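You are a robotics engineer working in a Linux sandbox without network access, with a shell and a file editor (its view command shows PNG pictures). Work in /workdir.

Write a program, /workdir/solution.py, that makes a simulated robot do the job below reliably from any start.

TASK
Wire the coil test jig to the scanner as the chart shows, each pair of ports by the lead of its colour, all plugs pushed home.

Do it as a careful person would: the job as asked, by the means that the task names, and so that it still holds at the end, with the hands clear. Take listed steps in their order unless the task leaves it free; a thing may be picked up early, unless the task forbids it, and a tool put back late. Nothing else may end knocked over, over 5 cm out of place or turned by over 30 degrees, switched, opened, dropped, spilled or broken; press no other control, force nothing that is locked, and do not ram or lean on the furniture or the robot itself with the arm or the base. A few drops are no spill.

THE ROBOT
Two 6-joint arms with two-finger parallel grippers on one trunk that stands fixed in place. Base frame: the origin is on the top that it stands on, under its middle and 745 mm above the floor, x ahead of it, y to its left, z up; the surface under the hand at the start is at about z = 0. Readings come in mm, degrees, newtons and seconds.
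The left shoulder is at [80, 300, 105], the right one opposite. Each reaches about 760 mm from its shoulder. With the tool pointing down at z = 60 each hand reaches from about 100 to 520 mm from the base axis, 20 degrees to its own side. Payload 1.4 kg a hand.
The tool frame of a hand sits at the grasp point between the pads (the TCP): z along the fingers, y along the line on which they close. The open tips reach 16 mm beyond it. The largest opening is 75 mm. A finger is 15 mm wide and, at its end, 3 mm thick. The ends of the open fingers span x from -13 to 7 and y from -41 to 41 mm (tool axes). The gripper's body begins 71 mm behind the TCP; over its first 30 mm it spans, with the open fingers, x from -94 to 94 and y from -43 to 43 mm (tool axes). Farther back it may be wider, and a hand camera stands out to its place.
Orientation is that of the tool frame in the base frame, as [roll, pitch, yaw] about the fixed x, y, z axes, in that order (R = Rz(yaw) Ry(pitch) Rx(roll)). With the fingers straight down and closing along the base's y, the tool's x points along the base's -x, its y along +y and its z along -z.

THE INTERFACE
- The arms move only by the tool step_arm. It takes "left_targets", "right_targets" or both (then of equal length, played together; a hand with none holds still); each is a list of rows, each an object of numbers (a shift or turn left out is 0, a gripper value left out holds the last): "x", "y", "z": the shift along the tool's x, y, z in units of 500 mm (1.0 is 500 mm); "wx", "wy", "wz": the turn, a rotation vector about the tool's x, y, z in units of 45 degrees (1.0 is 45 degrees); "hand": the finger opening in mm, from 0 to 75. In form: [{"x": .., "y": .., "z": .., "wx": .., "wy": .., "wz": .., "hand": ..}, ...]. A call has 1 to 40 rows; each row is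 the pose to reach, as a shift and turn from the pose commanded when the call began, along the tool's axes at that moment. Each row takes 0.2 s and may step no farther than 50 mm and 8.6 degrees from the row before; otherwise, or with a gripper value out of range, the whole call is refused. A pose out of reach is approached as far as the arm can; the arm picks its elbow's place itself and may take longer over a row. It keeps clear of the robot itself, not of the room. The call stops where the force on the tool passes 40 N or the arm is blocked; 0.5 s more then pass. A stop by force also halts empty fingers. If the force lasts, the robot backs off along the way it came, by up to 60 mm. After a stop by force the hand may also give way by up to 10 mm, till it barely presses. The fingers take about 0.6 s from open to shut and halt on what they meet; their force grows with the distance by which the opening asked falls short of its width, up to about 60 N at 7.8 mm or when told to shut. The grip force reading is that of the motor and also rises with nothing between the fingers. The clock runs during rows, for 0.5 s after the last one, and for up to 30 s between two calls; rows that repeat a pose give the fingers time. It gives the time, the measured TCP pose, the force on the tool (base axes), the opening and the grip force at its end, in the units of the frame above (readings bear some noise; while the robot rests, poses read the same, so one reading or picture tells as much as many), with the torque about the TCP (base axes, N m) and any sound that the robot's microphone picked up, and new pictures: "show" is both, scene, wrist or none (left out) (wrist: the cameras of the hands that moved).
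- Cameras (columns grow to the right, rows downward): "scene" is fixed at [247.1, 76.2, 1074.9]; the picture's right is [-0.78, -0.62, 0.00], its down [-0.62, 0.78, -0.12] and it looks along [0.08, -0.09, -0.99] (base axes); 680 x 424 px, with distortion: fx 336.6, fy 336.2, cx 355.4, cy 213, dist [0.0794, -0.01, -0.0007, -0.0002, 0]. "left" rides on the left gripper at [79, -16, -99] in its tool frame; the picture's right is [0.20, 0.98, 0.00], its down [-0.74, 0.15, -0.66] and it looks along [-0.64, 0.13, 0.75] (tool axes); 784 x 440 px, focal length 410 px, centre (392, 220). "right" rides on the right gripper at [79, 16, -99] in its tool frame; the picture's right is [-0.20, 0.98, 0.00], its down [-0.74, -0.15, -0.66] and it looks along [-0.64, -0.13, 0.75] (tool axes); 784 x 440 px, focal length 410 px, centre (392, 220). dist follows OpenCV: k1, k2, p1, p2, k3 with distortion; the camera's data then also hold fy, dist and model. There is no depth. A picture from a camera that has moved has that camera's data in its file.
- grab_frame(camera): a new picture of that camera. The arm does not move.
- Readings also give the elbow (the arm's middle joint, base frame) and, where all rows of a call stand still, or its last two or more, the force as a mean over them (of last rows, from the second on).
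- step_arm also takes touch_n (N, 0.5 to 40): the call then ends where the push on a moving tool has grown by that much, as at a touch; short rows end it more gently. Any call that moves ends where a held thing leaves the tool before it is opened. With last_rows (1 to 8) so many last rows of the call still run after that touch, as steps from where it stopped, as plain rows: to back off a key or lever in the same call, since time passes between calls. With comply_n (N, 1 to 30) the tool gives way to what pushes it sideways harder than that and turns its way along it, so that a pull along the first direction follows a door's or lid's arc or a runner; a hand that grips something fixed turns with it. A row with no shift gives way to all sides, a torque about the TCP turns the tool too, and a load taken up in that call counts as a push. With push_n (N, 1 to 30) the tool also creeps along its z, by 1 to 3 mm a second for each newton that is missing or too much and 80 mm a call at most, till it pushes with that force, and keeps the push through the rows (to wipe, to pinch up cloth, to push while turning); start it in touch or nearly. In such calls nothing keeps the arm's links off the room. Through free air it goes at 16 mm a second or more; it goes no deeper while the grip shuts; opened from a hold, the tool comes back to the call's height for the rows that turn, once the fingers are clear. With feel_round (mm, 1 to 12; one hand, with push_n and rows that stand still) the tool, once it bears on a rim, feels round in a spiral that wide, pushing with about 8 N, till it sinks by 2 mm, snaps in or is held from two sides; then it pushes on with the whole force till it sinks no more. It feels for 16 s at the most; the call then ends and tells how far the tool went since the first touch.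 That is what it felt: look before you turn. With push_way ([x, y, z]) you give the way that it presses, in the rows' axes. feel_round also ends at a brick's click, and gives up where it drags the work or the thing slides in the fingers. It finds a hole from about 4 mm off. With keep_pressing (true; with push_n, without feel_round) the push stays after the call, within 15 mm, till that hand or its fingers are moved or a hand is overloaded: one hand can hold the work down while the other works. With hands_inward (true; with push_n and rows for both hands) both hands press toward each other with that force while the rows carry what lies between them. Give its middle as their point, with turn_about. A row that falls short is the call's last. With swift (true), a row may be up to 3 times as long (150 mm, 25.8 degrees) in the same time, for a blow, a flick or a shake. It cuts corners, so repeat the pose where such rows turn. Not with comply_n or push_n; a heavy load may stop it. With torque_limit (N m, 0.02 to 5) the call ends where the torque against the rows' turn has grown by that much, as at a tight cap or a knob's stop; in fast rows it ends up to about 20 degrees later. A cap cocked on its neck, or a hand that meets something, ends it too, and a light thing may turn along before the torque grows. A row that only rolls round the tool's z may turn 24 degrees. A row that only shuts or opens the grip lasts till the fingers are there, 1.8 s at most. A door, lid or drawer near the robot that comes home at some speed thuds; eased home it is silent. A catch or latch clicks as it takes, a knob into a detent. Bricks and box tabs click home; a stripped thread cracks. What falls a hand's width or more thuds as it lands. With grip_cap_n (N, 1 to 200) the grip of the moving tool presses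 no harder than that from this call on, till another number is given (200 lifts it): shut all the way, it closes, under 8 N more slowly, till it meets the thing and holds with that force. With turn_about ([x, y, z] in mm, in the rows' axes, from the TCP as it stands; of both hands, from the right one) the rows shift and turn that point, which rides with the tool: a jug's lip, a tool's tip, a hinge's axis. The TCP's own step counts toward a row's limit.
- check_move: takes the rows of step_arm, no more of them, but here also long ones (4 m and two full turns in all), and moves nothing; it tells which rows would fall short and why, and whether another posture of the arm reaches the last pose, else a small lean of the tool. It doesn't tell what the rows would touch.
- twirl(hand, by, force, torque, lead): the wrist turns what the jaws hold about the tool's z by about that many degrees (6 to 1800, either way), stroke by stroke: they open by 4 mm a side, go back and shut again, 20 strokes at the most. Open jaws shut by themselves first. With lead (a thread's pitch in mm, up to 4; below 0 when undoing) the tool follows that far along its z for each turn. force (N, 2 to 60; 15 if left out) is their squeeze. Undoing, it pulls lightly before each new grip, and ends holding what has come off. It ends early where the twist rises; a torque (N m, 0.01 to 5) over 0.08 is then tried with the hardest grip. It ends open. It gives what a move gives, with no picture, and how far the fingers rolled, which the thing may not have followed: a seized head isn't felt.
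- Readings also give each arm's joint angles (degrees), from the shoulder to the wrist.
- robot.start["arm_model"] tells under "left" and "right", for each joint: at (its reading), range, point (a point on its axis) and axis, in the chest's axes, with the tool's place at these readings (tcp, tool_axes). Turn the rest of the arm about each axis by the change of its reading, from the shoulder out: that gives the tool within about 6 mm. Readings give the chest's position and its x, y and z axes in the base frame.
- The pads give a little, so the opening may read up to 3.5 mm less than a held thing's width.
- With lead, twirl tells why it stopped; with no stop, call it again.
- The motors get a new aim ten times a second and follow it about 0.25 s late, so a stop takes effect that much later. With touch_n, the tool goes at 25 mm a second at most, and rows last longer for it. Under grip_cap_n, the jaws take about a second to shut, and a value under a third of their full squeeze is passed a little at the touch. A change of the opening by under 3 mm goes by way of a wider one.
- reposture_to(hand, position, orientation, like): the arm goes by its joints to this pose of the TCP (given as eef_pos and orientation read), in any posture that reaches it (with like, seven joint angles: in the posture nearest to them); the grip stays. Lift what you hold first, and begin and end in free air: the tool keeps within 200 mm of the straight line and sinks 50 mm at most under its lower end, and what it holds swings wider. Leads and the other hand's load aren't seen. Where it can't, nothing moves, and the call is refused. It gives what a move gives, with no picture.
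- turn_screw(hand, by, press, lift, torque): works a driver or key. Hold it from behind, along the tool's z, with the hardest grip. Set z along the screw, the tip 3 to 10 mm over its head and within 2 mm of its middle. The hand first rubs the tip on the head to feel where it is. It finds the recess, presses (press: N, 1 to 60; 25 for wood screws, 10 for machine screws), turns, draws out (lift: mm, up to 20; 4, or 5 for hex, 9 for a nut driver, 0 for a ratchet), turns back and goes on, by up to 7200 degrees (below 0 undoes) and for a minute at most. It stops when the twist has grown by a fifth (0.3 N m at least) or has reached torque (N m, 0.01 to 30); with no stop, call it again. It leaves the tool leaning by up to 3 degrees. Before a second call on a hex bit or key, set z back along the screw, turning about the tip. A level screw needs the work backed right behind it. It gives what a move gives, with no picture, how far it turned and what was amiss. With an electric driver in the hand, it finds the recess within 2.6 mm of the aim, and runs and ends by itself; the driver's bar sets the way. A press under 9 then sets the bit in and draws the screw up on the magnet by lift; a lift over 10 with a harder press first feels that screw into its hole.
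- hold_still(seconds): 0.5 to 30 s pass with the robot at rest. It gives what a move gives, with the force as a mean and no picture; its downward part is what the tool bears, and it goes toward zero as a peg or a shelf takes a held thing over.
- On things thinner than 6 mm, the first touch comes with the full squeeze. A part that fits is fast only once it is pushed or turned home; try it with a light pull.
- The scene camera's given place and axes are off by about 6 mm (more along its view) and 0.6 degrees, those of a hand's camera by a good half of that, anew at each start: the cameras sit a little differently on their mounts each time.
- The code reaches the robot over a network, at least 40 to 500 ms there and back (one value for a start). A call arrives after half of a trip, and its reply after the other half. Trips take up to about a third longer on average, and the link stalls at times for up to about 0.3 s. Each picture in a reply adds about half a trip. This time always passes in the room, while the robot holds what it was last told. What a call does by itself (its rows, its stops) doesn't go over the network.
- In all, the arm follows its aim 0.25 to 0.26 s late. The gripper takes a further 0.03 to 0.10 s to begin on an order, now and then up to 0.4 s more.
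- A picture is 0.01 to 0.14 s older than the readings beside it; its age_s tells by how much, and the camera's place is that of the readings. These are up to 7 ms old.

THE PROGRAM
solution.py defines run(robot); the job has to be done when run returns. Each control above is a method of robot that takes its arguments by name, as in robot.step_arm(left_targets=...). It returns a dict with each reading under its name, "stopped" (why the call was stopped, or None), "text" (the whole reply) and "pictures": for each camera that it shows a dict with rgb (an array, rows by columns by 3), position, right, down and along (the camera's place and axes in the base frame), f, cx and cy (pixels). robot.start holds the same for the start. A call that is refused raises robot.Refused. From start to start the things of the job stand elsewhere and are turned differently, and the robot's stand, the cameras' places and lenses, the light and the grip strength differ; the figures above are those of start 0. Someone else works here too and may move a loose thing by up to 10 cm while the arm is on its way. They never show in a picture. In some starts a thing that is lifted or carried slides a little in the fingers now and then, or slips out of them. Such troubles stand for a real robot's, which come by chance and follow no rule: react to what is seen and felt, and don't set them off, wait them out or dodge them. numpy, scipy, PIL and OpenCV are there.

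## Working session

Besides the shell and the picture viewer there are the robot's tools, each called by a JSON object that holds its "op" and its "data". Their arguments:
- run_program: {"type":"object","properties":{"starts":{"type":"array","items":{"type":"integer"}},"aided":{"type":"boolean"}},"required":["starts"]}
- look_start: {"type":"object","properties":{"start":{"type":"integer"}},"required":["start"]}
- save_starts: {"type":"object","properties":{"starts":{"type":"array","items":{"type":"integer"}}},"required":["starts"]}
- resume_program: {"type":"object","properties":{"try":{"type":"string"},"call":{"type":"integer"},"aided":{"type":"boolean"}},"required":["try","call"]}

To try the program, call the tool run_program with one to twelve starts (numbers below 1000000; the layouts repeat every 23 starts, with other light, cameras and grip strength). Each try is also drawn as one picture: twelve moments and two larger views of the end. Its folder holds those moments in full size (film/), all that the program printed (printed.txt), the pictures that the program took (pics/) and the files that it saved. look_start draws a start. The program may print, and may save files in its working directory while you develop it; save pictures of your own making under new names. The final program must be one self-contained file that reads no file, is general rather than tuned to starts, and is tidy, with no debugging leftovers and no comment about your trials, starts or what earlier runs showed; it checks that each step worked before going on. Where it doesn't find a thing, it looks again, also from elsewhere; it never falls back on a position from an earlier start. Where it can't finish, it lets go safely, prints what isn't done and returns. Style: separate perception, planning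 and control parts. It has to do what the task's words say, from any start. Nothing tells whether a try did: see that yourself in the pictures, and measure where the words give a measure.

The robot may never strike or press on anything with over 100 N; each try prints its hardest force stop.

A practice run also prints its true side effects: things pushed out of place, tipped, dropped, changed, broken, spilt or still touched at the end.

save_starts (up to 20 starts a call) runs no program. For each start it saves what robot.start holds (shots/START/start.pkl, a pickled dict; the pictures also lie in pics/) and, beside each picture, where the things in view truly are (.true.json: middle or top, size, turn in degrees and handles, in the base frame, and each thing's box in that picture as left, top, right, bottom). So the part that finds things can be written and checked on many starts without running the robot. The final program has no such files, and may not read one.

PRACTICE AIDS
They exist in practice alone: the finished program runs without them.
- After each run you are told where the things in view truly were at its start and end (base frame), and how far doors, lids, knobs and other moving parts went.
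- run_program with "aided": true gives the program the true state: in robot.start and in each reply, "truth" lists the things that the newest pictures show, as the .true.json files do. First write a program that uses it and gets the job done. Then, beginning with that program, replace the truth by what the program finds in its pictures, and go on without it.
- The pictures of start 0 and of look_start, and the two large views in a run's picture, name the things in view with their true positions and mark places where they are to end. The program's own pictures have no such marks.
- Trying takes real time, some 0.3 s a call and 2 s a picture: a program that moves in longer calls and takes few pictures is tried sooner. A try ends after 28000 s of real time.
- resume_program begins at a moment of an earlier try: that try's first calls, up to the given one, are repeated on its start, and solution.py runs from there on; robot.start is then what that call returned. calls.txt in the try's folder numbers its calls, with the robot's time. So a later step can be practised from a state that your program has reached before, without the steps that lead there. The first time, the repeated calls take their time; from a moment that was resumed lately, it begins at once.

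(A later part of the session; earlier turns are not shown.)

```bash
cd /workdir; cat p/f_plan.py
```

```text
from e_scene import *


# ---------------------------------------------------------------------------------------------
# Planning
# ---------------------------------------------------------------------------------------------

PLUGGING_TILTS, PORT_TILT = (44.5, 42.5, 40.5), 42.0
"""With these tilts, best first, the camera clears the table at the pick and the gripper clears the boxes at the ports."""
GRIP_OPENING = 24.0
TRAVEL_HEIGHT, PULL_HEIGHT = 72.0, 14.0
POLE_CLEARANCE = 94.0
HOIST_HEIGHT, HANG_PLACE, HANG_FACING = 630.0, np.array([260.0, -40.0]), -72.0
"""Where the left hand hangs a lead, and the heading from which the right hand comes to its lower plug; mirrored for the right hand."""


def grip_pose(tilt=PLUGGING_TILTS[0], roll=0.0, reverse=False, slide=0.0):
    """The tool's pose in the frame of a plug that lies on the table, with the fingertips just on the table."""
    R = tool_axes(180 * reverse, tilt, roll)
    tips = finger_corners(GRIP_OPENING - 4, 1)[0] @ R.T, finger_corners(GRIP_OPENING - 4, -1)[0] @ R.T
    lowest = np.min(tips, axis=(0, 1))[2]
    middle = R @ (TOE if tilt > 25 else TOE - [5, 0, 0])
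    height = max(middle[2] - lowest, 0) - BARREL_RADIUS
    along = slide - 7.5 * (tilt in PLUGGING_TILTS)
    return Pose(np.array([along, -height * np.tan(np.radians(roll)) * (-1) ** reverse, height]) - middle, R)


def gripper_points(hand):
    """Points on the outside of the gripper and its camera, in the tool frame."""
    fingers = [finger_corners(GRIP_OPENING, side) for side in (1, -1)]
    fingers = [np.linspace(finger[:-1], finger[1:], 3, endpoint=False).reshape(-1, 3) for finger in fingers]
    body = [[47 * np.cos(a) - 45, 47 * np.sin(a), z] for a in np.radians(range(0, 360, 30)) for z in (-71, -100, -135, -180)]
    camera = list(itertools.product((74, 104), np.array([-16, 16]) - 16 * SIDE[hand], (-130, -100)))
    return np.vstack([*fingers, body, camera])


class Planner:
    """Poses and ways for one arm that are within its reach and clear of the things round it."""

    def __init__(self, arm, scene):
        self.arm, self.scene = arm, scene
        self.points = gripper_points(arm.hand)

    def twist(self, tool):
        """The bearing of the wrist from the shoulder, and about how far the hand is turned from it."""
        bearing = heading_of(tool([-45, 0, -165]) - self.arm.model.chain.points[0])
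        return bearing, wrap(heading_of(tool.R[:, 1]) - 90 - bearing)

    def reach(self, tool, seed=None, margin=3.0):
        """Joint angles for a pose of the tool, or None."""
        if seed is None:
            bearing, side = self.twist(tool)[0], SIDE[self.arm.hand]
            pitch, yaw, roll = Rotation.from_matrix(turn(-UP * bearing) @ tool.R @ tool_axes(0, 0).T).as_euler("YXZ", degrees=True)
            seed = np.array([-side * bearing, 15, 90, np.clip(75 + pitch, -60, 80), 90 + side * yaw, np.clip(side * roll, -100, 100)])
        q = self.arm.model.joints(tool, seed)
        if self.arm.model.chain.margin(q) < margin:
            return None
        elbow, wrist = self.arm.model.chain.frames(q)[2][2:4]
        return q if np.linalg.norm(np.linspace(elbow, wrist, 12)[:, :2], axis=1).min() > POLE_CLEARANCE + 2 * margin else None

    def clearance(self, tool, held=None):
        """The least distance of the gripper, and of a plug in it, from boxes, seated plugs and the robot."""
        points = tool(self.points if held is None else np.vstack([self.points, held([[PIN_END, 0, 0], [0, 0, 0]])]))
        x, y, z = points.T
        gaps = [np.hypot(x, y) - np.where(z < 90, 50, 35), np.hypot(x - 60, np.abs(y) - 300) - 60 + np.maximum(z - 150, 0)]
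        for panel in self.scene.panels.values():
            low, high = panel.pose.inv()(panel.corners())[[0, -1]]
            beyond = np.abs(panel.pose.inv()(points) - (low + high) / 2) - (high - low) / 2
            gaps.append(np.linalg.norm(np.maximum(beyond, 0), axis=1) + np.minimum(beyond.max(axis=1), 0))
        for end in self.scene.seated:
            local = self.scene.home(*end).inv()(points)
            local[:, 0] -= np.clip(local[:, 0], CONE_END - 10, BARREL_HALF)
            gaps.append(np.linalg.norm(local, axis=1) - BARREL_RADIUS)
        gaps.append(290 + SIDE[self.arm.hand] * y)
        return np.min(gaps)

    def fits(self, tool, clear, margin=3.0):
        """Whether the tool can come down to a pose from above, that far clear of things and of the joints' limits."""
        poses = [tool.shifted(UP * height) for height in (0, 20, 40)]
        if min(self.clearance(pose) for pose in poses) < clear:
            return False
        q = self.reach(tool, margin=margin)
        return q is not None and self.reach(poses[-1], q) is not None

    def line(self, q, goal, length=12.0):
        """Joint angles along a straight line from a posture to a pose of the tool, or None."""
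        way = [q]
        for pose in self.arm.model.tool(q).steps_to(goal, length, 5.0):
            way.append(self.reach(pose, way[-1], margin=1.5))
            if way[-1] is None:
                return None
        return way[1:]

    def raised(self, q):
        """The way straight up from a posture to the height at which the hand travels."""
        tool = self.arm.model.tool(q)
        rise = TRAVEL_HEIGHT - tool(self.points)[:, 2].min()
        for share, back in ((1, 0), (1, 20), (0.7, 0), (0.7, 30), (0.4, 0)) if rise > 3 else ():
            goal = tool.shifted(UP * rise * share - back * unit(tool.R[:, 2] * [1, 1, 0] + 1e-6))
            way = self.line(q, goal, 25.0)
            if way and self.clearance(goal) > min(self.clearance(tool), 10) - 3:
                return way
        return []

    def paced(self, corners):
        """A way through postures, the first left out, in steps as long as a row may be, but shorter at its ends."""
        tools = [self.arm.model.tool(q) for q in corners]
        sizes = [max(np.linalg.norm(b.p - a.p) / 38, np.linalg.norm(turn_vector(a.R.T @ b.R)) / 7.4, 1e-6) for a, b in zip(tools, tools[1:])]
        marks = np.cumsum([0, *np.maximum(sizes, np.abs(np.diff(corners, axis=0)).max(axis=1) / 8)])
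        stops = [*np.linspace(0.5, marks[-1] - 0.4, int(marks[-1] + 1.1)), marks[-1]] if marks[-1] > 1 else [marks[-1]]
        return list(np.transpose([np.interp(stops, marks, angles) for angles in np.transpose(corners)]))

    def route(self, goal, held=None):
        """Joint angles along a way to a pose: up, across and down."""
        end = self.reach(goal, margin=1.5)
        if end is None:
            raise Trouble("a pose is out of reach")
        up, down = [self.arm.q] + self.raised(self.arm.q), self.raised(end)[::-1] + [end]
        ends = [self.arm.model.tool(q) for q in (up[-1], down[0])]
        floor = min(TRAVEL_HEIGHT, *(tool(self.points)[:, 2].min() for tool in ends)) - 10
        needed = min(15, *(self.clearance(tool, held) - 2 for tool in ends))
        ways = []
        for dx, dz in ((0, 0), (0, 25), (-40, 15), (40, 15), (-80, 25), (80, 25), (0, 60), (-60, 60), (-130, 40), (130, 40)):
            between = [up[-1] + share * (down[0] - up[-1]) for share in (0.15, 0.5, 0.85)]
            between = [self.reach(self.arm.model.tool(q).shifted([dx, 0, dz]), q, margin=1.5) for q in between]
            if all(q is not None for q in between):
                way = self.paced([up[-1], *between, down[0]])
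                tools = [self.arm.model.tool(q) for q in way]
                spare = min(min(self.clearance(tool, held) - needed, tool(self.points)[:, 2].min() - floor) for tool in tools)
                ways.append((spare, way))
                if spare >= 0:
                    break
        spare, way = max(ways, key=lambda item: item[0], default=(-np.inf, None))
        if spare < -10:
            raise Trouble("there is no clear way")
        return up[1:] + way + down[1:]

    def aloft(self, x, y, z):
        """A pose that faces away from the shoulder and turns a plug's pin up as it gets higher."""
        bearing = heading_of([x, y, z] - self.arm.model.chain.points[0])
        return Pose((x, y, z), tool_axes(bearing, np.interp(z, (150, 300, 500, HOIST_HEIGHT), (44, 58, 97, 128))))

    def hoist(self, over):
        """Joint angles along a way up above a point, and on to where a lead is hung for the other hand."""
        side = SIDE[self.arm.hand]
        x, y = np.clip(over[0], 230, 300), side * np.clip(side * over[1], -60, 220)
        up = [self.arm.q] + self.raised(self.arm.q)
        poses = [self.aloft(x, y, z) for z in (200, 300, 400, 480, 560, HOIST_HEIGHT)]
        poses += [self.aloft(*place, HOIST_HEIGHT) for place in np.linspace((x, y), HANG_PLACE * [1, side], 4)[1:]]
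        corners = [self.reach(pose, margin=1.5) for pose in poses]
        if any(q is None for q in corners):
            raise Trouble("the lead cannot be hoisted")
        return self.paced(up + corners[:6]), self.paced(corners[5:])

    def lowered(self, tool):
        """A high pose, lowered as far as it takes to bring it within reach."""
        return next((lower for lower in (tool.shifted(-UP * by) for by in range(0, 50, 6)) if self.reach(lower) is not None), tool)

    def look_pose(self, point, heading):
        """A pose from which the camera looks steeply down on a point, facing a heading if it can."""
        for swing in (0, -25, 25, -50, 50, -80, 80, -120, 120, 180):
            for tilt, back, height in ((10, 30, 88), (22, 50, 88), (22, 85, 100)):
                R = tool_axes(heading + swing, tilt)
                tool = Pose(point * [1, 1, 0] + turn(UP * (heading + swing)) @ [-back, 0, height], R)
                if self.clearance(tool) > 18 and self.reach(tool) is not None:
                    return tool
        return None

    def can_insert(self, colour, box):
        tool = self.scene.home(colour, box) @ Pose((12, 0, 0)) @ PORT_GRIP
        return self.reach(tool, margin=4.0) is not None and self.reach(tool.shifted(UP * 35)) is not None


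FINGER_ROOM = patch_of(np.arange(-7, 8, 2), [-15, -13, -11, 11, 13, 15])
BARREL_TOP = patch_of(np.arange(-16, 17, 2), [-3, 0, 3])
PIN_ROOM = patch_of(np.arange(16, 37, 2), [-3, 0, 3])
STAGE_ROOM = patch_of(np.arange(-30, 31, 4), np.arange(-20, 21, 4))
CABLE_LINE = patch_of(np.arange(-10, 11, 2), [0])
CABLE_ROOM = patch_of(np.arange(-10, 11, 2), [-14, -11, -8, -6, 6, 8, 11, 14])
USUAL_GRIP, PORT_GRIP = grip_pose(), grip_pose(PORT_TILT)
BARREL_GRIPS = [grip_pose(tilt, roll, reverse) for roll in (0, 18, -18) for reverse in (False, True) for tilt in (PLUGGING_TILTS[0], 20, 0)]
CABLE_GRIPS = [grip_pose(tilt, 0, reverse).shifted(UP * (BARREL_RADIUS - CABLE_RADIUS)) for tilt in (0, 20, 38) for reverse in (False, True)]


Step = collections.namedtuple("Step", "hand colour taken grip box stage pull", defaults=(None, None, None, None))
"""What to do with a loose plug: plug it into a box, lay it at a stage, which is a better place, or pull it
along by its cable. Taken is the pose of the plug or of the piece of cable, and grip the tool's pose on that."""


def best_slide(scene, plug):
    """Where along a plug the fingers meet the fewest cables, and how covered that place is."""
    slides = np.array([0, -2.0, 2.0])
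    covers = scene.cables.cover(plug(FINGER_ROOM + np.outer(slides - 6, [1, 0, 0])[:, None]))
    best = np.argmin(covers + 0.03 * np.abs(slides))
    return slides[best], covers[best]


def crowding(scene, colour, plug):
    """How much other things lie over and beside a plug; from 1 on, the fingers cannot take it alone."""
    return max(scene.cables.cover(plug(BARREL_TOP)[None], but=colour)[0] / 0.07, best_slide(scene, plug)[1] / 0.3)


def stages(scene, colour, plug):
    """Places to lay a plug down, each with a cost that is low where the table is clear and the way is short."""
    poses = [Pose.level(x, y, BARREL_RADIUS, heading) for x in range(200, 361, 20) for y in range(-240, 241, 20)
             for heading in (0, -15, 15, -30, 30, -50, 50, -75, 75, -100, 100)]
    poses = [pose for pose in poses if scene.tether(colour, pose([CONE_END - 30, 0, 0])) < CABLE_LENGTH - 130]
    places = np.array([pose(STAGE_ROOM) for pose in poses])
    costs = 10 * scene.cables.cover(places, but=colour) + 3 * scene.cables.cover(places)
    return poses, costs + [np.linalg.norm(pose.p - plug.p) / 1000 + abs(wrap(pose.heading - plug.heading)) / 150 for pose in poses]


def pulls(scene, colour, plug, piece, length):
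    """Shifts of a piece of cable, at a length behind its plug, that draw the plug out backward to a clear place; each with a cost."""
    options, places = [], []
    for swing, distance in itertools.product((0, -25, 25, -50, 50, -80, 80), (60, 90, 120, 150)):
        shift = turn(UP * (heading_of(piece.p - plug.p) + swing)) @ [distance, 0, 0]
        end = piece.p + shift
        behind = plug.p - end
        rest = Pose.level(*end + unit(behind) * min(length, np.linalg.norm(behind)), heading_of(behind))
        if scene.tether(colour, end) < max(CABLE_LENGTH - length - 50, scene.tether(colour, piece.p)):
            x, y, _ = rest.p
            astray = max(x - 370, 170 - x, abs(y) - 330, 0) / 30 + max(abs(rest.heading) - 100, 0) / 150
            options.append((shift, astray + max(70 - np.linalg.norm(rest.p - plug.p), 0) / 20 + abs(swing) / 120 + distance / 400))
            places.append(rest(STAGE_ROOM))
    covers = scene.cables.cover(np.array(places), but=colour) if places else []
    return [(shift, cost + 10 * cover) for (shift, cost), cover in zip(options, covers)]


class Strategy:
    """Chooses the next step, and learns from the steps that did not work."""

    def __init__(self, planners, scene):
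        self.planners, self.scene = planners, scene
        self.failed, self.steps = [], []

    def failures_at(self, colour, plug):
        return [step for step, place in self.failed if step.colour == colour and np.linalg.norm(place - plug.p) < 30]

    def just_laid(self, colour, plug):
        return any(step.colour == colour and step.stage and np.linalg.norm(step.stage.p - plug.p) < 60 for step in self.steps[-1:])

    def detours(self, colour):
        """The steps that have been spent on a lead since one of its plugs was last taken to a port."""
        return list(itertools.takewhile(lambda step: not step.box, (step for step in self.steps[::-1] if step.colour == colour)))

    def ranked_plugs(self):
        """The loose plugs, best first. A lead that is begun is finished first. Of the others, those go first that
        lie on top, lest they drag the others along, and those near the boxes, lest the finished ones cover them."""
        loose = {colour: found for colour, found in self.scene.loose.items() if found}
        over = {colour: set().union(*(self.scene.cables.leads_over(colour, plug) for plug, _ in found)) for colour, found in loose.items()}
        self.over = over #dev

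        def cost(colour, plug, score):
            begun = len(self.scene.open_ends(colour)) == 1 or any(step.colour == colour for step in self.steps[-1:])
            buried = sum(1.6 for other in over[colour] if other in loose and colour not in over[other])
            setbacks = sum(step.colour == colour for step, _ in self.failed) / 3 + len(self.failures_at(colour, plug)) / 2
            setbacks += max(len(self.detours(colour)) - 3, 0)
            return (buried * (not begun) + 0.5 * min(crowding(self.scene, colour, plug), 1.2) - plug.p[0] / 120 - 4 * min(score, 0.72)
                    - 4 * begun - 3 * self.just_laid(colour, plug) + setbacks)

        plugs = [(colour, plug, score) for colour, found in loose.items() for plug, score in found]
        return [item[:2] for item in sorted(plugs, key=lambda item: cost(*item))]

    def hands_for(self, plug):
        return sorted(HANDS, key=lambda hand: SIDE[hand] * (plug.heading - plug.p[1] / 4))

    def inserters(self, colour, plug):
        """Which hand is to put a plug into which box: pairs within reach that leave no twist in the lead, unless they keep failing."""
        right_box, left_box = sorted(BOX_HEIGHT, key=lambda box: self.scene.panels[box].pose.p[1])
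        twisting = right_box if winding(self.scene.cables.trace(colour, plug)) + plug.heading > 0 else left_box
        pairs = [(hand, box) for hand in HANDS for box in self.scene.open_ends(colour) if self.planners[hand].can_insert(colour, box)]
        counts = [sum((step.hand, step.box, step.colour) == (hand, box, colour) for step, _ in self.failed) + 4 * (box == twisting)
                  for hand, box in pairs]
        return [pair for pair, count in zip(pairs, counts) if count <= min(counts) + 1]

    def direct(self, colour, plug, inserters):
        """A step in which one arm picks a plug up and plugs it in, or None."""
        slide = best_slide(self.scene, plug)[0]
        for tilt, hand, (inserter, box) in itertools.product(PLUGGING_TILTS, self.hands_for(plug), inserters):
            grip = grip_pose(tilt, slide=slide)
            if hand == inserter and self.planners[hand].fits(plug @ grip, 4.0):
                return Step(hand, colour, plug, grip, box=box)
        return None

    def holds(self, colour, taken, grips):
        """Steps, as yet without an aim, for each of some grips with which a hand can take a thing."""
        return (Step(hand, colour, taken, grip) for grip in grips for hand in self.hands_for(taken) if self.planners[hand].fits(taken @ grip, 4.0))

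    def move(self, colour, plug, inserters):
        """A step that lays a plug where it can be picked up for a port, or else for a further move; or None."""
        steps = list(itertools.islice(self.holds(colour, plug, BARREL_GRIPS), 3))
        poses, costs = stages(self.scene, colour, plug)
        spare = lambda planner, tool: 115 - abs(planner.twist(tool)[1])
        for takers in [self.planners[hand] for hand in dict(inserters)], self.planners.values():
            for step in steps if takers else ():
                giver = self.planners[step.hand]
                giving = np.array([spare(giver, pose @ step.grip) for pose in poses])
                taking = np.array([max(spare(taker, pose @ USUAL_GRIP) for taker in takers) for pose in poses])
                order = np.argsort(costs + np.maximum(70 - taking, 0) / 25)
                for stage in [poses[k] for k in order if giving[k] > 0 and taking[k] > 10][:150]:
                    if giver.fits(stage @ step.grip, 15.0) and any(taker.fits(stage @ USUAL_GRIP, 15.0, 7.0) for taker in takers):
                        return step._replace(stage=stage)
        return None

    def by_barrel(self, colour, plug):
        inserters = self.inserters(colour, plug)
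        return self.direct(colour, plug, inserters) or self.move(colour, plug, inserters)

    def by_cable(self, colour, plug):
        """A step that draws a plug out by a clear piece of its cable, or None."""
        cables, options = self.scene.cables, []
        tried = [step.taken.p for step in self.failures_at(colour, plug) if step.pull is not None]
        for count, piece in list(enumerate(cables.trace(colour, plug, 240)))[3:-2:2]:
            length = count * cables.STEP - CONE_END
            flaws = (7 * cables.cover(piece(CABLE_ROOM)[None])[0] - 3 * cables.values(cables.layers[colour], piece(CABLE_LINE)).mean()
                     + length / 120 + sum(np.linalg.norm(piece.p - place) < 20 for place in tried))
            options += [(flaws + cost, piece, shift) for shift, cost in pulls(self.scene, colour, plug, piece, length)]
        holds = {}
        for _, piece, shift in sorted(options, key=lambda option: option[0])[:200]:
            if piece not in holds:
                holds[piece] = list(itertools.islice(self.holds(colour, piece, CABLE_GRIPS), 3))
            for step in holds[piece]:
                if all(self.planners[step.hand].fits((piece @ step.grip).shifted(shift * share + UP * PULL_HEIGHT), 8.0) for share in (1, 0.5)):
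                    return step._replace(pull=shift)
        return None

    def plan(self, colour, plug):
        """The step for a loose plug, or None. One that is hemmed in is drawn out; failures count against their way."""
        lessons = sum(0.7 if step.pull is None else -0.7 for step in self.failures_at(colour, plug))
        lessons -= 0.3 * sum(step.pull is not None for step in self.detours(colour))
        first, second = (self.by_cable, self.by_barrel) if crowding(self.scene, colour, plug) + lessons > 1 else (self.by_barrel, self.by_cable)
        return first(colour, plug) or second(colour, plug)
```

```bash
cd /workdir; cat p/g_control.py; cat p/i_job.py; cat p/j_exp.py
```

```text
from f_plan import *


# ---------------------------------------------------------------------------------------------
# Control: the arms
# ---------------------------------------------------------------------------------------------

def read_pose(reply, hand):
    return Pose(reply[hand + "_eef_pos"], Rotation.from_euler("xyz", reply[hand + "_orientation"], degrees=True).as_matrix())


def resampled(way, count):
    """A way through postures, the first left out, in some number of steps that get shorter toward its ends."""
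    phases = 2 * np.pi * np.arange(1, count + 1) / count
    stops = (len(way) - 1) * (phases - np.sin(phases)) / (2 * np.pi)
    return list(np.transpose([np.interp(stops, range(len(way)), angles) for angles in np.transpose(way)]))


class Arm:
    """One arm. Its joints are soft and stick, so each is aimed beyond its goal by a lead that is learnt as it moves."""

    STIFFNESS = np.radians([80, 80, 80, 10, 10, 10]) * 1000
    """N mm for each degree by which a joint is held off its aim."""
    SCATTER = np.array([0.12, 0.28, 0.33, 0.25, 0.2, 0.2])
    """Degrees by which a joint that slips and sticks misses its goal."""

    def __init__(self, robot, hand):
        self.robot, self.hand = robot, hand
        start, picture = robot.start, robot.start["pictures"][hand]
        camera = Pose(picture["position"], Rotation.from_matrix(np.transpose([picture["right"], picture["down"], picture["along"]])).as_matrix())
        self.model = ArmModel(Chain(start["arm_model"][hand], np.array(start["chest position"])), read_pose(start, hand).inv() @ camera)
        self.leads = np.array([[-1], [1]]) * [0.38, 1.05, 1.05, 1.0, 0.78, 0.62]
        self.going, self.heard = np.zeros(6), ""
        self.note(start)
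        self.command = self.reading

    def note(self, reply):
        self.reading = read_pose(reply, self.hand)
        rough = np.array(reply[self.hand + "_joint angles"])[self.model.chain.used]
        exact = self.model.chain.inverse(self.reading, rough)
        self.q = rough if exact is None else exact
        self.opening = reply[self.hand + "_grip_width"]
        self.force = np.array(reply[self.hand + "_contact_force"])
        self.heard += str(reply.get("heard") or "")
        self.clock = reply["clock"] #dev
        self.picture = (reply.get("pictures") or {}).get(self.hand)

    @property
    def tool(self):
        return self.model.tool(self.q)

    def view(self):
        """The picture that came with the last move, or else a new one."""
        return View(self.picture or self.robot.grab_frame(camera=self.hand)["pictures"][self.hand], self.model, self.q, self.opening)

    def take_up(self):
        """Makes the place where the arm has come to a stop the one from which it is commanded."""
        self.command = self.reading
        angles = Rotation.from_matrix(self.reading.R).as_euler("xyz", degrees=True)
        with contextlib.suppress(self.robot.Refused):
            self.note(self.robot.reposture_to(hand=self.hand, position=self.reading.p.tolist(), orientation=angles.tolist()))

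    def lead(self, motion):
        """By how much the aims have to lie beyond the joints' goals for a motion; joints that stay are held midway."""
        return self.leads.mean(axis=0) + np.clip(motion / 0.06, -1, 1) * (self.leads[1] - self.leads[0]) / 2

    def aims_for(self, way):
        aims = [goal + self.lead(goal - before) for before, goal in zip([self.q] + way, way)]
        return aims + [aims[-1], aims[-1], way[-1] + self.lead(np.zeros(6))]

    def learn(self, before, goal):
        """Corrects the leads from where the joints came to rest after a free move from before to goal."""
        motion = goal - before
        for joint in np.nonzero(np.abs(motion) > 0.3)[0]:
            self.leads[int(motion[joint] > 0), joint] += 0.25 * np.clip(goal[joint] - self.q[joint], -0.6, 0.6)

    def poses_for(self, aims):
        """The commanded poses, one for each row, that go through some aims."""
        poses = [self.command]
        for aim in aims:
            poses += poses[-1].steps_to(self.model.chain.forward(aim), 48, 8.5)
        return poses[1:]

    def rows_for(self, poses, opening):
        rows = []
        for pose in poses:
            step = self.command.inv() @ pose
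            rows.append(dict(zip(("x", "y", "z", "wx", "wy", "wz"), np.r_[step.p / 500, turn_vector(step.R) / 45].tolist())))
            if opening is not None:
                rows[-1]["hand"] = float(opening)
        self.command = poses[-1]
        return rows

    def send(self, aims, opening=None, look=False):
        play({self: aims}, opening, look)

    def follow(self, way, opening=None, look=False, free=True):
        """Moves along a list of postures; free tells that it ends in free air."""
        before = ([self.q] + way)[-2]
        self.send(self.aims_for(way), opening, look)
        self.going = np.where(np.abs(way[-1] - before) > 0.06, np.sign(way[-1] - before), self.going)
        if free:
            self.learn(before, way[-1])

    def creep(self, way, look=False):
        """Follows a way slowly, since it may end against something."""
        fine = []
        for before, after in zip([self.q] + way, way):
            length = np.linalg.norm(self.model.tool(after).p - self.model.tool(before).p)
            fine += list(np.linspace(before, after, int(length / 3.5) + 2)[1:])
        with contextlib.suppress(Bumped):
            self.follow(fine, look=look, free=False)

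    def travel(self, way, opening=None, look=False, leg=np.inf):
        """Follows a way through free air in legs of some length; goes back by a leg if something holds the hand back."""
        places = np.array([self.model.tool(q).p for q in way])
        gone = np.cumsum(np.linalg.norm(np.diff([self.tool.p, *places], axis=0), axis=1))
        count = max(int(np.ceil(gone[-1] / leg)), 1)
        ends = sorted({*np.searchsorted(gone, gone[-1] * np.arange(1, count) / count) + 1, len(way)})
        for first, last in zip([0] + ends, ends):
            start = self.q
            if last < len(way):
                self.send(self.aims_for(way[first:last])[:-3], opening)
            else:
                self.follow(way[first:], opening, look)
            lag = np.linalg.norm(self.tool.p - places[last - 1]) #dev
            if np.linalg.norm(self.force) > 7: print("   lag", round(lag), self.force, last < len(way), flush=True) #dev
            lag = np.linalg.norm(self.tool.p - places[last - 1])
            if lag > 26 or lag > 10 and np.linalg.norm(self.force) > 9.5 and np.isfinite(leg):
                self.follow([start], free=False)
                raise Trouble("something holds the hand back")

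    def grip(self, opening, bias=0.0):
        """Opens or shuts the fingers, with the joints held midway but for a bias."""
        self.send([self.q + self.lead(np.zeros(6)) + bias] * 4, opening)

    def correction(self, point, goal, weights=np.eye(3), turn_weight=0.5):
        """The posture that best brings a point of the tool to where it is at a goal pose. A joint that moves
        stops only roughly where it should, so only those move whose help is worth that."""
        weigh = np.eye(6) * turn_weight
        weigh[:3, :3] = weights
        J = weigh @ self.model.chain.jacobian(self.q * self.model.gains + self.model.offsets, point) * self.model.gains
        miss = weigh @ np.r_[goal(point) - self.tool(point), turn_vector(goal.R @ self.tool.R.T)]
        options = []
        for moving in itertools.product((0, 1), repeat=6):
            motion = np.linalg.solve((J * moving).T @ (J * moving) + 0.05 * np.eye(6), (J * moving).T @ miss)
            scatter = (self.SCATTER * np.where(motion * self.going < 0, 1.4, 1) + np.maximum(1.5 * self.SCATTER - np.abs(motion), 0)) * moving
            options.append((np.sum((J @ motion - miss) ** 2) + np.sum((J * scatter) ** 2), motion))
        return self.q + min(options, key=lambda option: option[0])[1]

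    def give(self, point, force):
        """By how much the joints yield when a point of the tool pushes with a force."""
        return np.degrees(self.model.chain.jacobian(self.q, point)[:3].T @ force) / self.STIFFNESS


def play(aims, opening=None, look=False):
    """Sends one or both arms through their lists of aims, so that they arrive together."""
    poses = {arm: arm.poses_for(way) for arm, way in aims.items()}
    count = max(map(len, poses.values()))
    poses = {arm: [arm.command] * (count - len(way)) + way for arm, way in poses.items()}
    robot = next(iter(aims)).robot
    for first in range(0, count, 40):
        rows = {arm.hand + "_targets": arm.rows_for(way[first:first + 40], opening) for arm, way in poses.items()}
        try:
            reply = robot.step_arm(**rows, show="wrist" if look and first + 40 >= count else "none")
        except robot.Refused as refusal:
            reply = {**robot.hold_still(seconds=0.5), "stopped": refusal}
        short = "out of reach" in reply["text"]
        if short or reply["stopped"]: print("   !!", reply["stopped"], [(k, v) for k, v in reply.items() if "reach" in k]) #dev
        for arm in aims:
            arm.note(reply)
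        astray = max(np.linalg.norm(arm.reading.p - arm.command.p) for arm in aims)
        for arm in aims if short or reply["stopped"] else ():
            arm.take_up()
        if reply["stopped"]:
            raise (Bumped if "force" in str(reply["stopped"]) else Trouble)(f"a move was stopped: {reply['stopped']}")
        if short and astray > 12:
            raise FellShort("a move fell short")
from h_skills import *


# ---------------------------------------------------------------------------------------------
# The job
# ---------------------------------------------------------------------------------------------

Look = collections.namedtuple("Look", "x y z heading tilt roll opening", defaults=(0, 0))
"""A pose of the left hand; the right hand takes its mirror image."""

REST = Look(280, 300, 155, -90, 5, opening=75)
CALIBRATION_LOOKS = [REST, Look(230, 200, 150, -60, 0, opening=75), Look(250, 200, 150, 0, 0), Look(290, 160, 190, 0, 35),
                     Look(280, 170, 170, -12, 24), Look(300, 300, 190, -35, 35), Look(320, 140, 160, 20, 35), Look(320, 190, 170, 0, 35, -25)]
MORE_PANEL_LOOKS = [Look(290, 160, 190, -15, 35), Look(260, 150, 170, 10, 24), Look(270, 220, 180, -28, 28), Look(270, 260, 180, 10, 28),
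                    Look(240, 140, 170, -20, 22)]
CHART_LOOKS = [Look(330, 170, 280, -15, 60), Look(320, 170, 255, 0, 52), Look(290, 160, 200, -20, 36), Look(330, 170, 240, 18, 48),
               Look(300, 200, 230, -38, 45)]
SURVEY_LOOKS = [Look(280, 235, 158, -90, 0), REST]
OUTER_LOOKS = [Look(260, 310, 155, 70, -5, opening=75), Look(260, 310, 155, 70, -5)]
TABLE_LOOKS = [Look(310, 380, 150, -65, 0), OUTER_LOOKS[0], Look(330, 160, 140, -90, 0, opening=75), Look(200, 160, 140, -90, 0, opening=75),
               Look(250, 200, 150, 0, 0), Look(200, 130, 150, -20, 0, opening=75), Look(300, 300, 150, 20, 0, opening=75)]


class Job:
    def __init__(self, robot):
        self.scene = Scene()
        self.arms = [Arm(robot, hand) for hand in HANDS]
        left, right = [Hand(arm, self.scene) for arm in self.arms]
        left.partner, right.partner = right, left
        self.hands = {"left": left, "right": right}
        self.planners = {name: hand.planner for name, hand in self.hands.items()}
        self.strategy = Strategy(self.planners, self.scene)

    def say(self, *a): max(self.hands.values(), key=lambda w: w.arm.clock).say(*a) #dev

    def aims_for(self, look, planner):
        arm, side = planner.arm, SIDE[planner.arm.hand]
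        goal = planner.lowered(Pose((look.x, side * look.y, look.z), tool_axes(side * look.heading, look.tilt, side * look.roll)))
        if np.linalg.norm(arm.tool.p - goal.p) > 12 or np.linalg.norm(turn_vector(goal.R.T @ arm.tool.R)) > 6:
            with contextlib.suppress(Trouble):
                return arm.aims_for(planner.route(goal))
            self.say("!! no way to look", arm.hand, look) #dev
        return [arm.q + arm.lead(np.zeros(6))] * 3

    def look(self, look):
        """Brings both hands to a look and gives their views."""
        for _ in range(3):
            with contextlib.suppress(FellShort):
                play({planner.arm: self.aims_for(look, planner) for planner in self.planners.values()}, look.opening, look=True)
                break
        return [arm.view() for arm in self.arms]

    def looks(self, looks):
        return [view for look in looks for view in self.look(look)]

    def find_boxes(self):
        """Finds both boxes and calibrates the arms on them; gives the views that were taken."""
        views = self.looks(CALIBRATION_LOOKS)
        for look in MORE_PANEL_LOOKS + [None]:
            discover_panels(self.scene.panels, views[4:])
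            if len(self.scene.panels) == 2 and calibrate(self.scene.panels, views):
                self.say("panels", [(n, p.pose.p.round(0), round(p.pose.heading, 1)) for n, p in self.scene.panels.items()], len(views)) #dev
                return views
            views += self.look(look) if look else []
        raise Trouble("the jig and the scanner were not both found")

    def read_chart(self, views):
        chart = Chart(self.scene.panels)
        for look in CHART_LOOKS + [None]:
            for view in views:
                chart.read(view)
            if chart.wiring():
                self.say("chart", all((w["jig"], w["scanner"]) == FIXED[c] for c, w in chart.wiring().items())) #dev
                return chart.wiring()
            views = self.look(look) if look else []
        raise Trouble("the chart could not be read")

    def prepare(self):
        for arm in self.arms:
            arm.take_up()
        self.scene.wiring = self.read_chart(self.find_boxes()[6:])
        self.scene.survey(self.looks(OUTER_LOOKS))

    def next_plug(self):
        """Looks over the table, from further places while plugs are missing, for a plug that something can be done with."""
        self.scene.survey(self.looks(SURVEY_LOOKS))
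        for count, look in enumerate(TABLE_LOOKS + [None]):
            self.say("loose", ' '.join(c[:3] + ''.join('(%d,%d,%d;%.2f)' % (*p.p[:2], p.heading, s) for p, s in f) for c, f in self.scene.loose.items() if f), "missing", self.scene.missing()) #dev
            if not look or not any(count < 1 or len(self.scene.open_ends(colour)) == 1 for colour in self.scene.missing()):
                for colour, plug in self.strategy.ranked_plugs():
                    step = self.strategy.plan(colour, plug)
                    if step:
                        self.say("over", {c[:3]: [x[:3] for x in o] for c, o in self.strategy.over.items() if o}) #dev
                        return step.hand, colour, plug
                    self.say("no plan", colour, plug.p) #dev
            if look:
                self.scene.survey(self.look(look), afresh=False)
        return None

    def deal_with(self, name, colour, plug):
        """Has a hand look closely at a plug, then plugs it in or brings it to a better place."""
        step = Step(name, colour, plug)
        try:
            for looked in (False, True):
                plug = self.hands[name].inspect(colour, plug)
                step = self.strategy.plan(colour, plug) or step
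                if step.hand == name or looked:
                    break
                self.hands[name].make_way(plug)
                name = step.hand
            self.say("step", step.hand, colour, plug.p, plug.heading, step.box, step.stage and (step.stage.p[:2], round(step.stage.heading)), None if step.pull is None else ("PULL", step.taken.p[:2].round(), step.pull[:2].round()), "crowd", crowding(self.scene, colour, plug), step.grip and step.grip.p) #dev
            self.carry_out(step)
        except NotThere:
            self.say("TROUBLE not there", colour, plug.p) #dev
            self.scene.phantoms.append((colour, plug.p))
        except Trouble as trouble:
            self.say("TROUBLE", trouble) #dev
            self.strategy.failed.append((step, plug.p))
            self.hands[step.hand].put_back()

    def carry_out(self, step):
        hand = self.hands[step.hand]
        if step.grip is None:
            raise Trouble("the plug cannot be gripped where it lies")
        self.strategy.steps.append(step)
        if step.pull is not None:
            return hand.pull(step)
        hand.pick(step)
        if step.stage:
            return hand.lay(step.stage @ hand.held.inv())
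        Insertion(hand, step.box).run()
        self.say("SEATED", step.colour, step.box) #dev
        self.scene.seated.add((step.colour, step.box))

    def wire(self):
        for _ in range(70):
            if len(self.scene.seated) == 2 * len(self.scene.wiring):
                break
            if max(a.clock for a in self.arms) > LIMIT: break #dev
            try:
                found = self.next_plug()
                if found:
                    self.deal_with(*found)
                elif self.scene.phantoms:
                    self.scene.phantoms.clear()
                else:
                    break
            except Trouble as trouble:
                self.say("TROUBLE outer", trouble) #dev

    def review(self, box):
        """The leads whose plugs are seen home in a box."""
        panel, found = self.scene.panels[box], set()
        hand = self.hands["left" if panel.pose.p[1] > np.mean([each.pose.p[1] for each in self.scene.panels.values()]) else "right"]
        for back, aside, height, tilt in ((120, 51, 95, 5), (120, -51, 95, 5), (130, 0, 110, 10), (120, 85, 95, 5), (120, -85, 95, 5)):
            if all(colour in found for colour, end in self.scene.seated if end == box):
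                break
            with contextlib.suppress(Trouble):
                hand.go(hand.planner.lowered(panel.pose @ Pose((-back, aside, height), tool_axes(0, tilt))), 0, look=True)
                view = hand.arm.view()
                if panel.locate(view, widely=True):
                    found |= self.scene.seen_home(view, box)
                self.say("review", box, found) #dev
        return found


def run(robot):
    import sys; sys.path.insert(0, '/workdir/src'); from rec import Rec; robot = Rec(robot); out, sys.stdout = sys.stdout, open('dev.txt', 'w', buffering=1) #dev
    job = Job(robot)
    try:
        job.prepare()
        job.wire()
        seen = {box: job.review(box) for box in BOX_HEIGHT}
        job.look(REST)
    except Trouble as trouble:
        print("Stopped:", trouble)
    sys.stdout = out; print('troubles', len(job.strategy.failed)) #dev
    print("seated", len(job.scene.seated), "seen", sum(map(len, seen.values())), "at", max(a.clock for a in job.arms))
LIMIT = 400 #dev
from i_job import *


def together(hands, goals):
    ways = [[hand.arm.q] + hand.planner.route(goal, hand.held) for hand, goal in zip(hands, goals)]
    count = int(1.5 * max(map(len, ways)))
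    play({hand.arm: hand.arm.aims_for(resampled(way, count)) for hand, way in zip(hands, ways)}, look=True)


def run(robot):
    import sys; sys.path.insert(0, '/workdir/src'); from rec import Rec; robot = Rec(robot); out, sys.stdout = sys.stdout, open('dev.txt', 'w', buffering=1)
    job = Job(robot); scene = job.scene
    peek = lambda: robot.grab_frame(camera="scene")
    try:
        job.prepare()
        while job.arms[0].clock < LIMIT:
            scene.survey(job.looks(SURVEY_LOOKS))
            job.say("loose", ' '.join(c[:3] + ''.join('(%d,%d,%d;%.2f)' % (*p.p[:2], p.heading, s) for p, s in f) for c, f in scene.loose.items() if f))
            for colour, plug in job.strategy.ranked_plugs():
                pairs = [("left", "jig"), ("right", "scanner")]
                step = job.strategy.direct(colour, plug, pairs)
                if step and scene.cables.cover(plug(BARREL_TOP)[None], but=colour)[0] < .1: break
            first = job.hands[step.hand]; second = first.partner; side = SIDE[step.hand]
            plug = first.inspect(colour, plug)
            step = job.strategy.direct(colour, plug, [(step.hand, step.box)]) or step
            job.say("step", step.hand, colour, plug.p, plug.heading, "winding", winding(scene.cables.trace(colour, plug)))
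            first.pick(step)
            second.catch(colour, first.hoist(plug([-110, 0, 0])))
            peek()
            first.go(first.planner.aloft(260, 230 * side, 330)); peek()
            y = scene.home(colour, step.box).p[1]
            together([first, second], [Pose((320, y - 300 * side * k, 220), tool_axes(0, 50)) for k in (0, 1)]); peek()
            for hand in (first, second): hand.check_hold(hand.arm.view())
            for hand in (first, second):
                box = dict(pairs)[hand.arm.hand]
                Insertion(hand, box).run()
                scene.seated.add((colour, box)); job.say("SEATED", colour, box)
        scene.survey(job.looks(SURVEY_LOOKS)); job.say("loose")
    except Trouble as trouble:
        job.say("TROUBLE", trouble); peek()
    sys.stdout = out
    print("seated", len(scene.seated), "at", max(a.clock for a in job.arms))
PEEKS = 14
```

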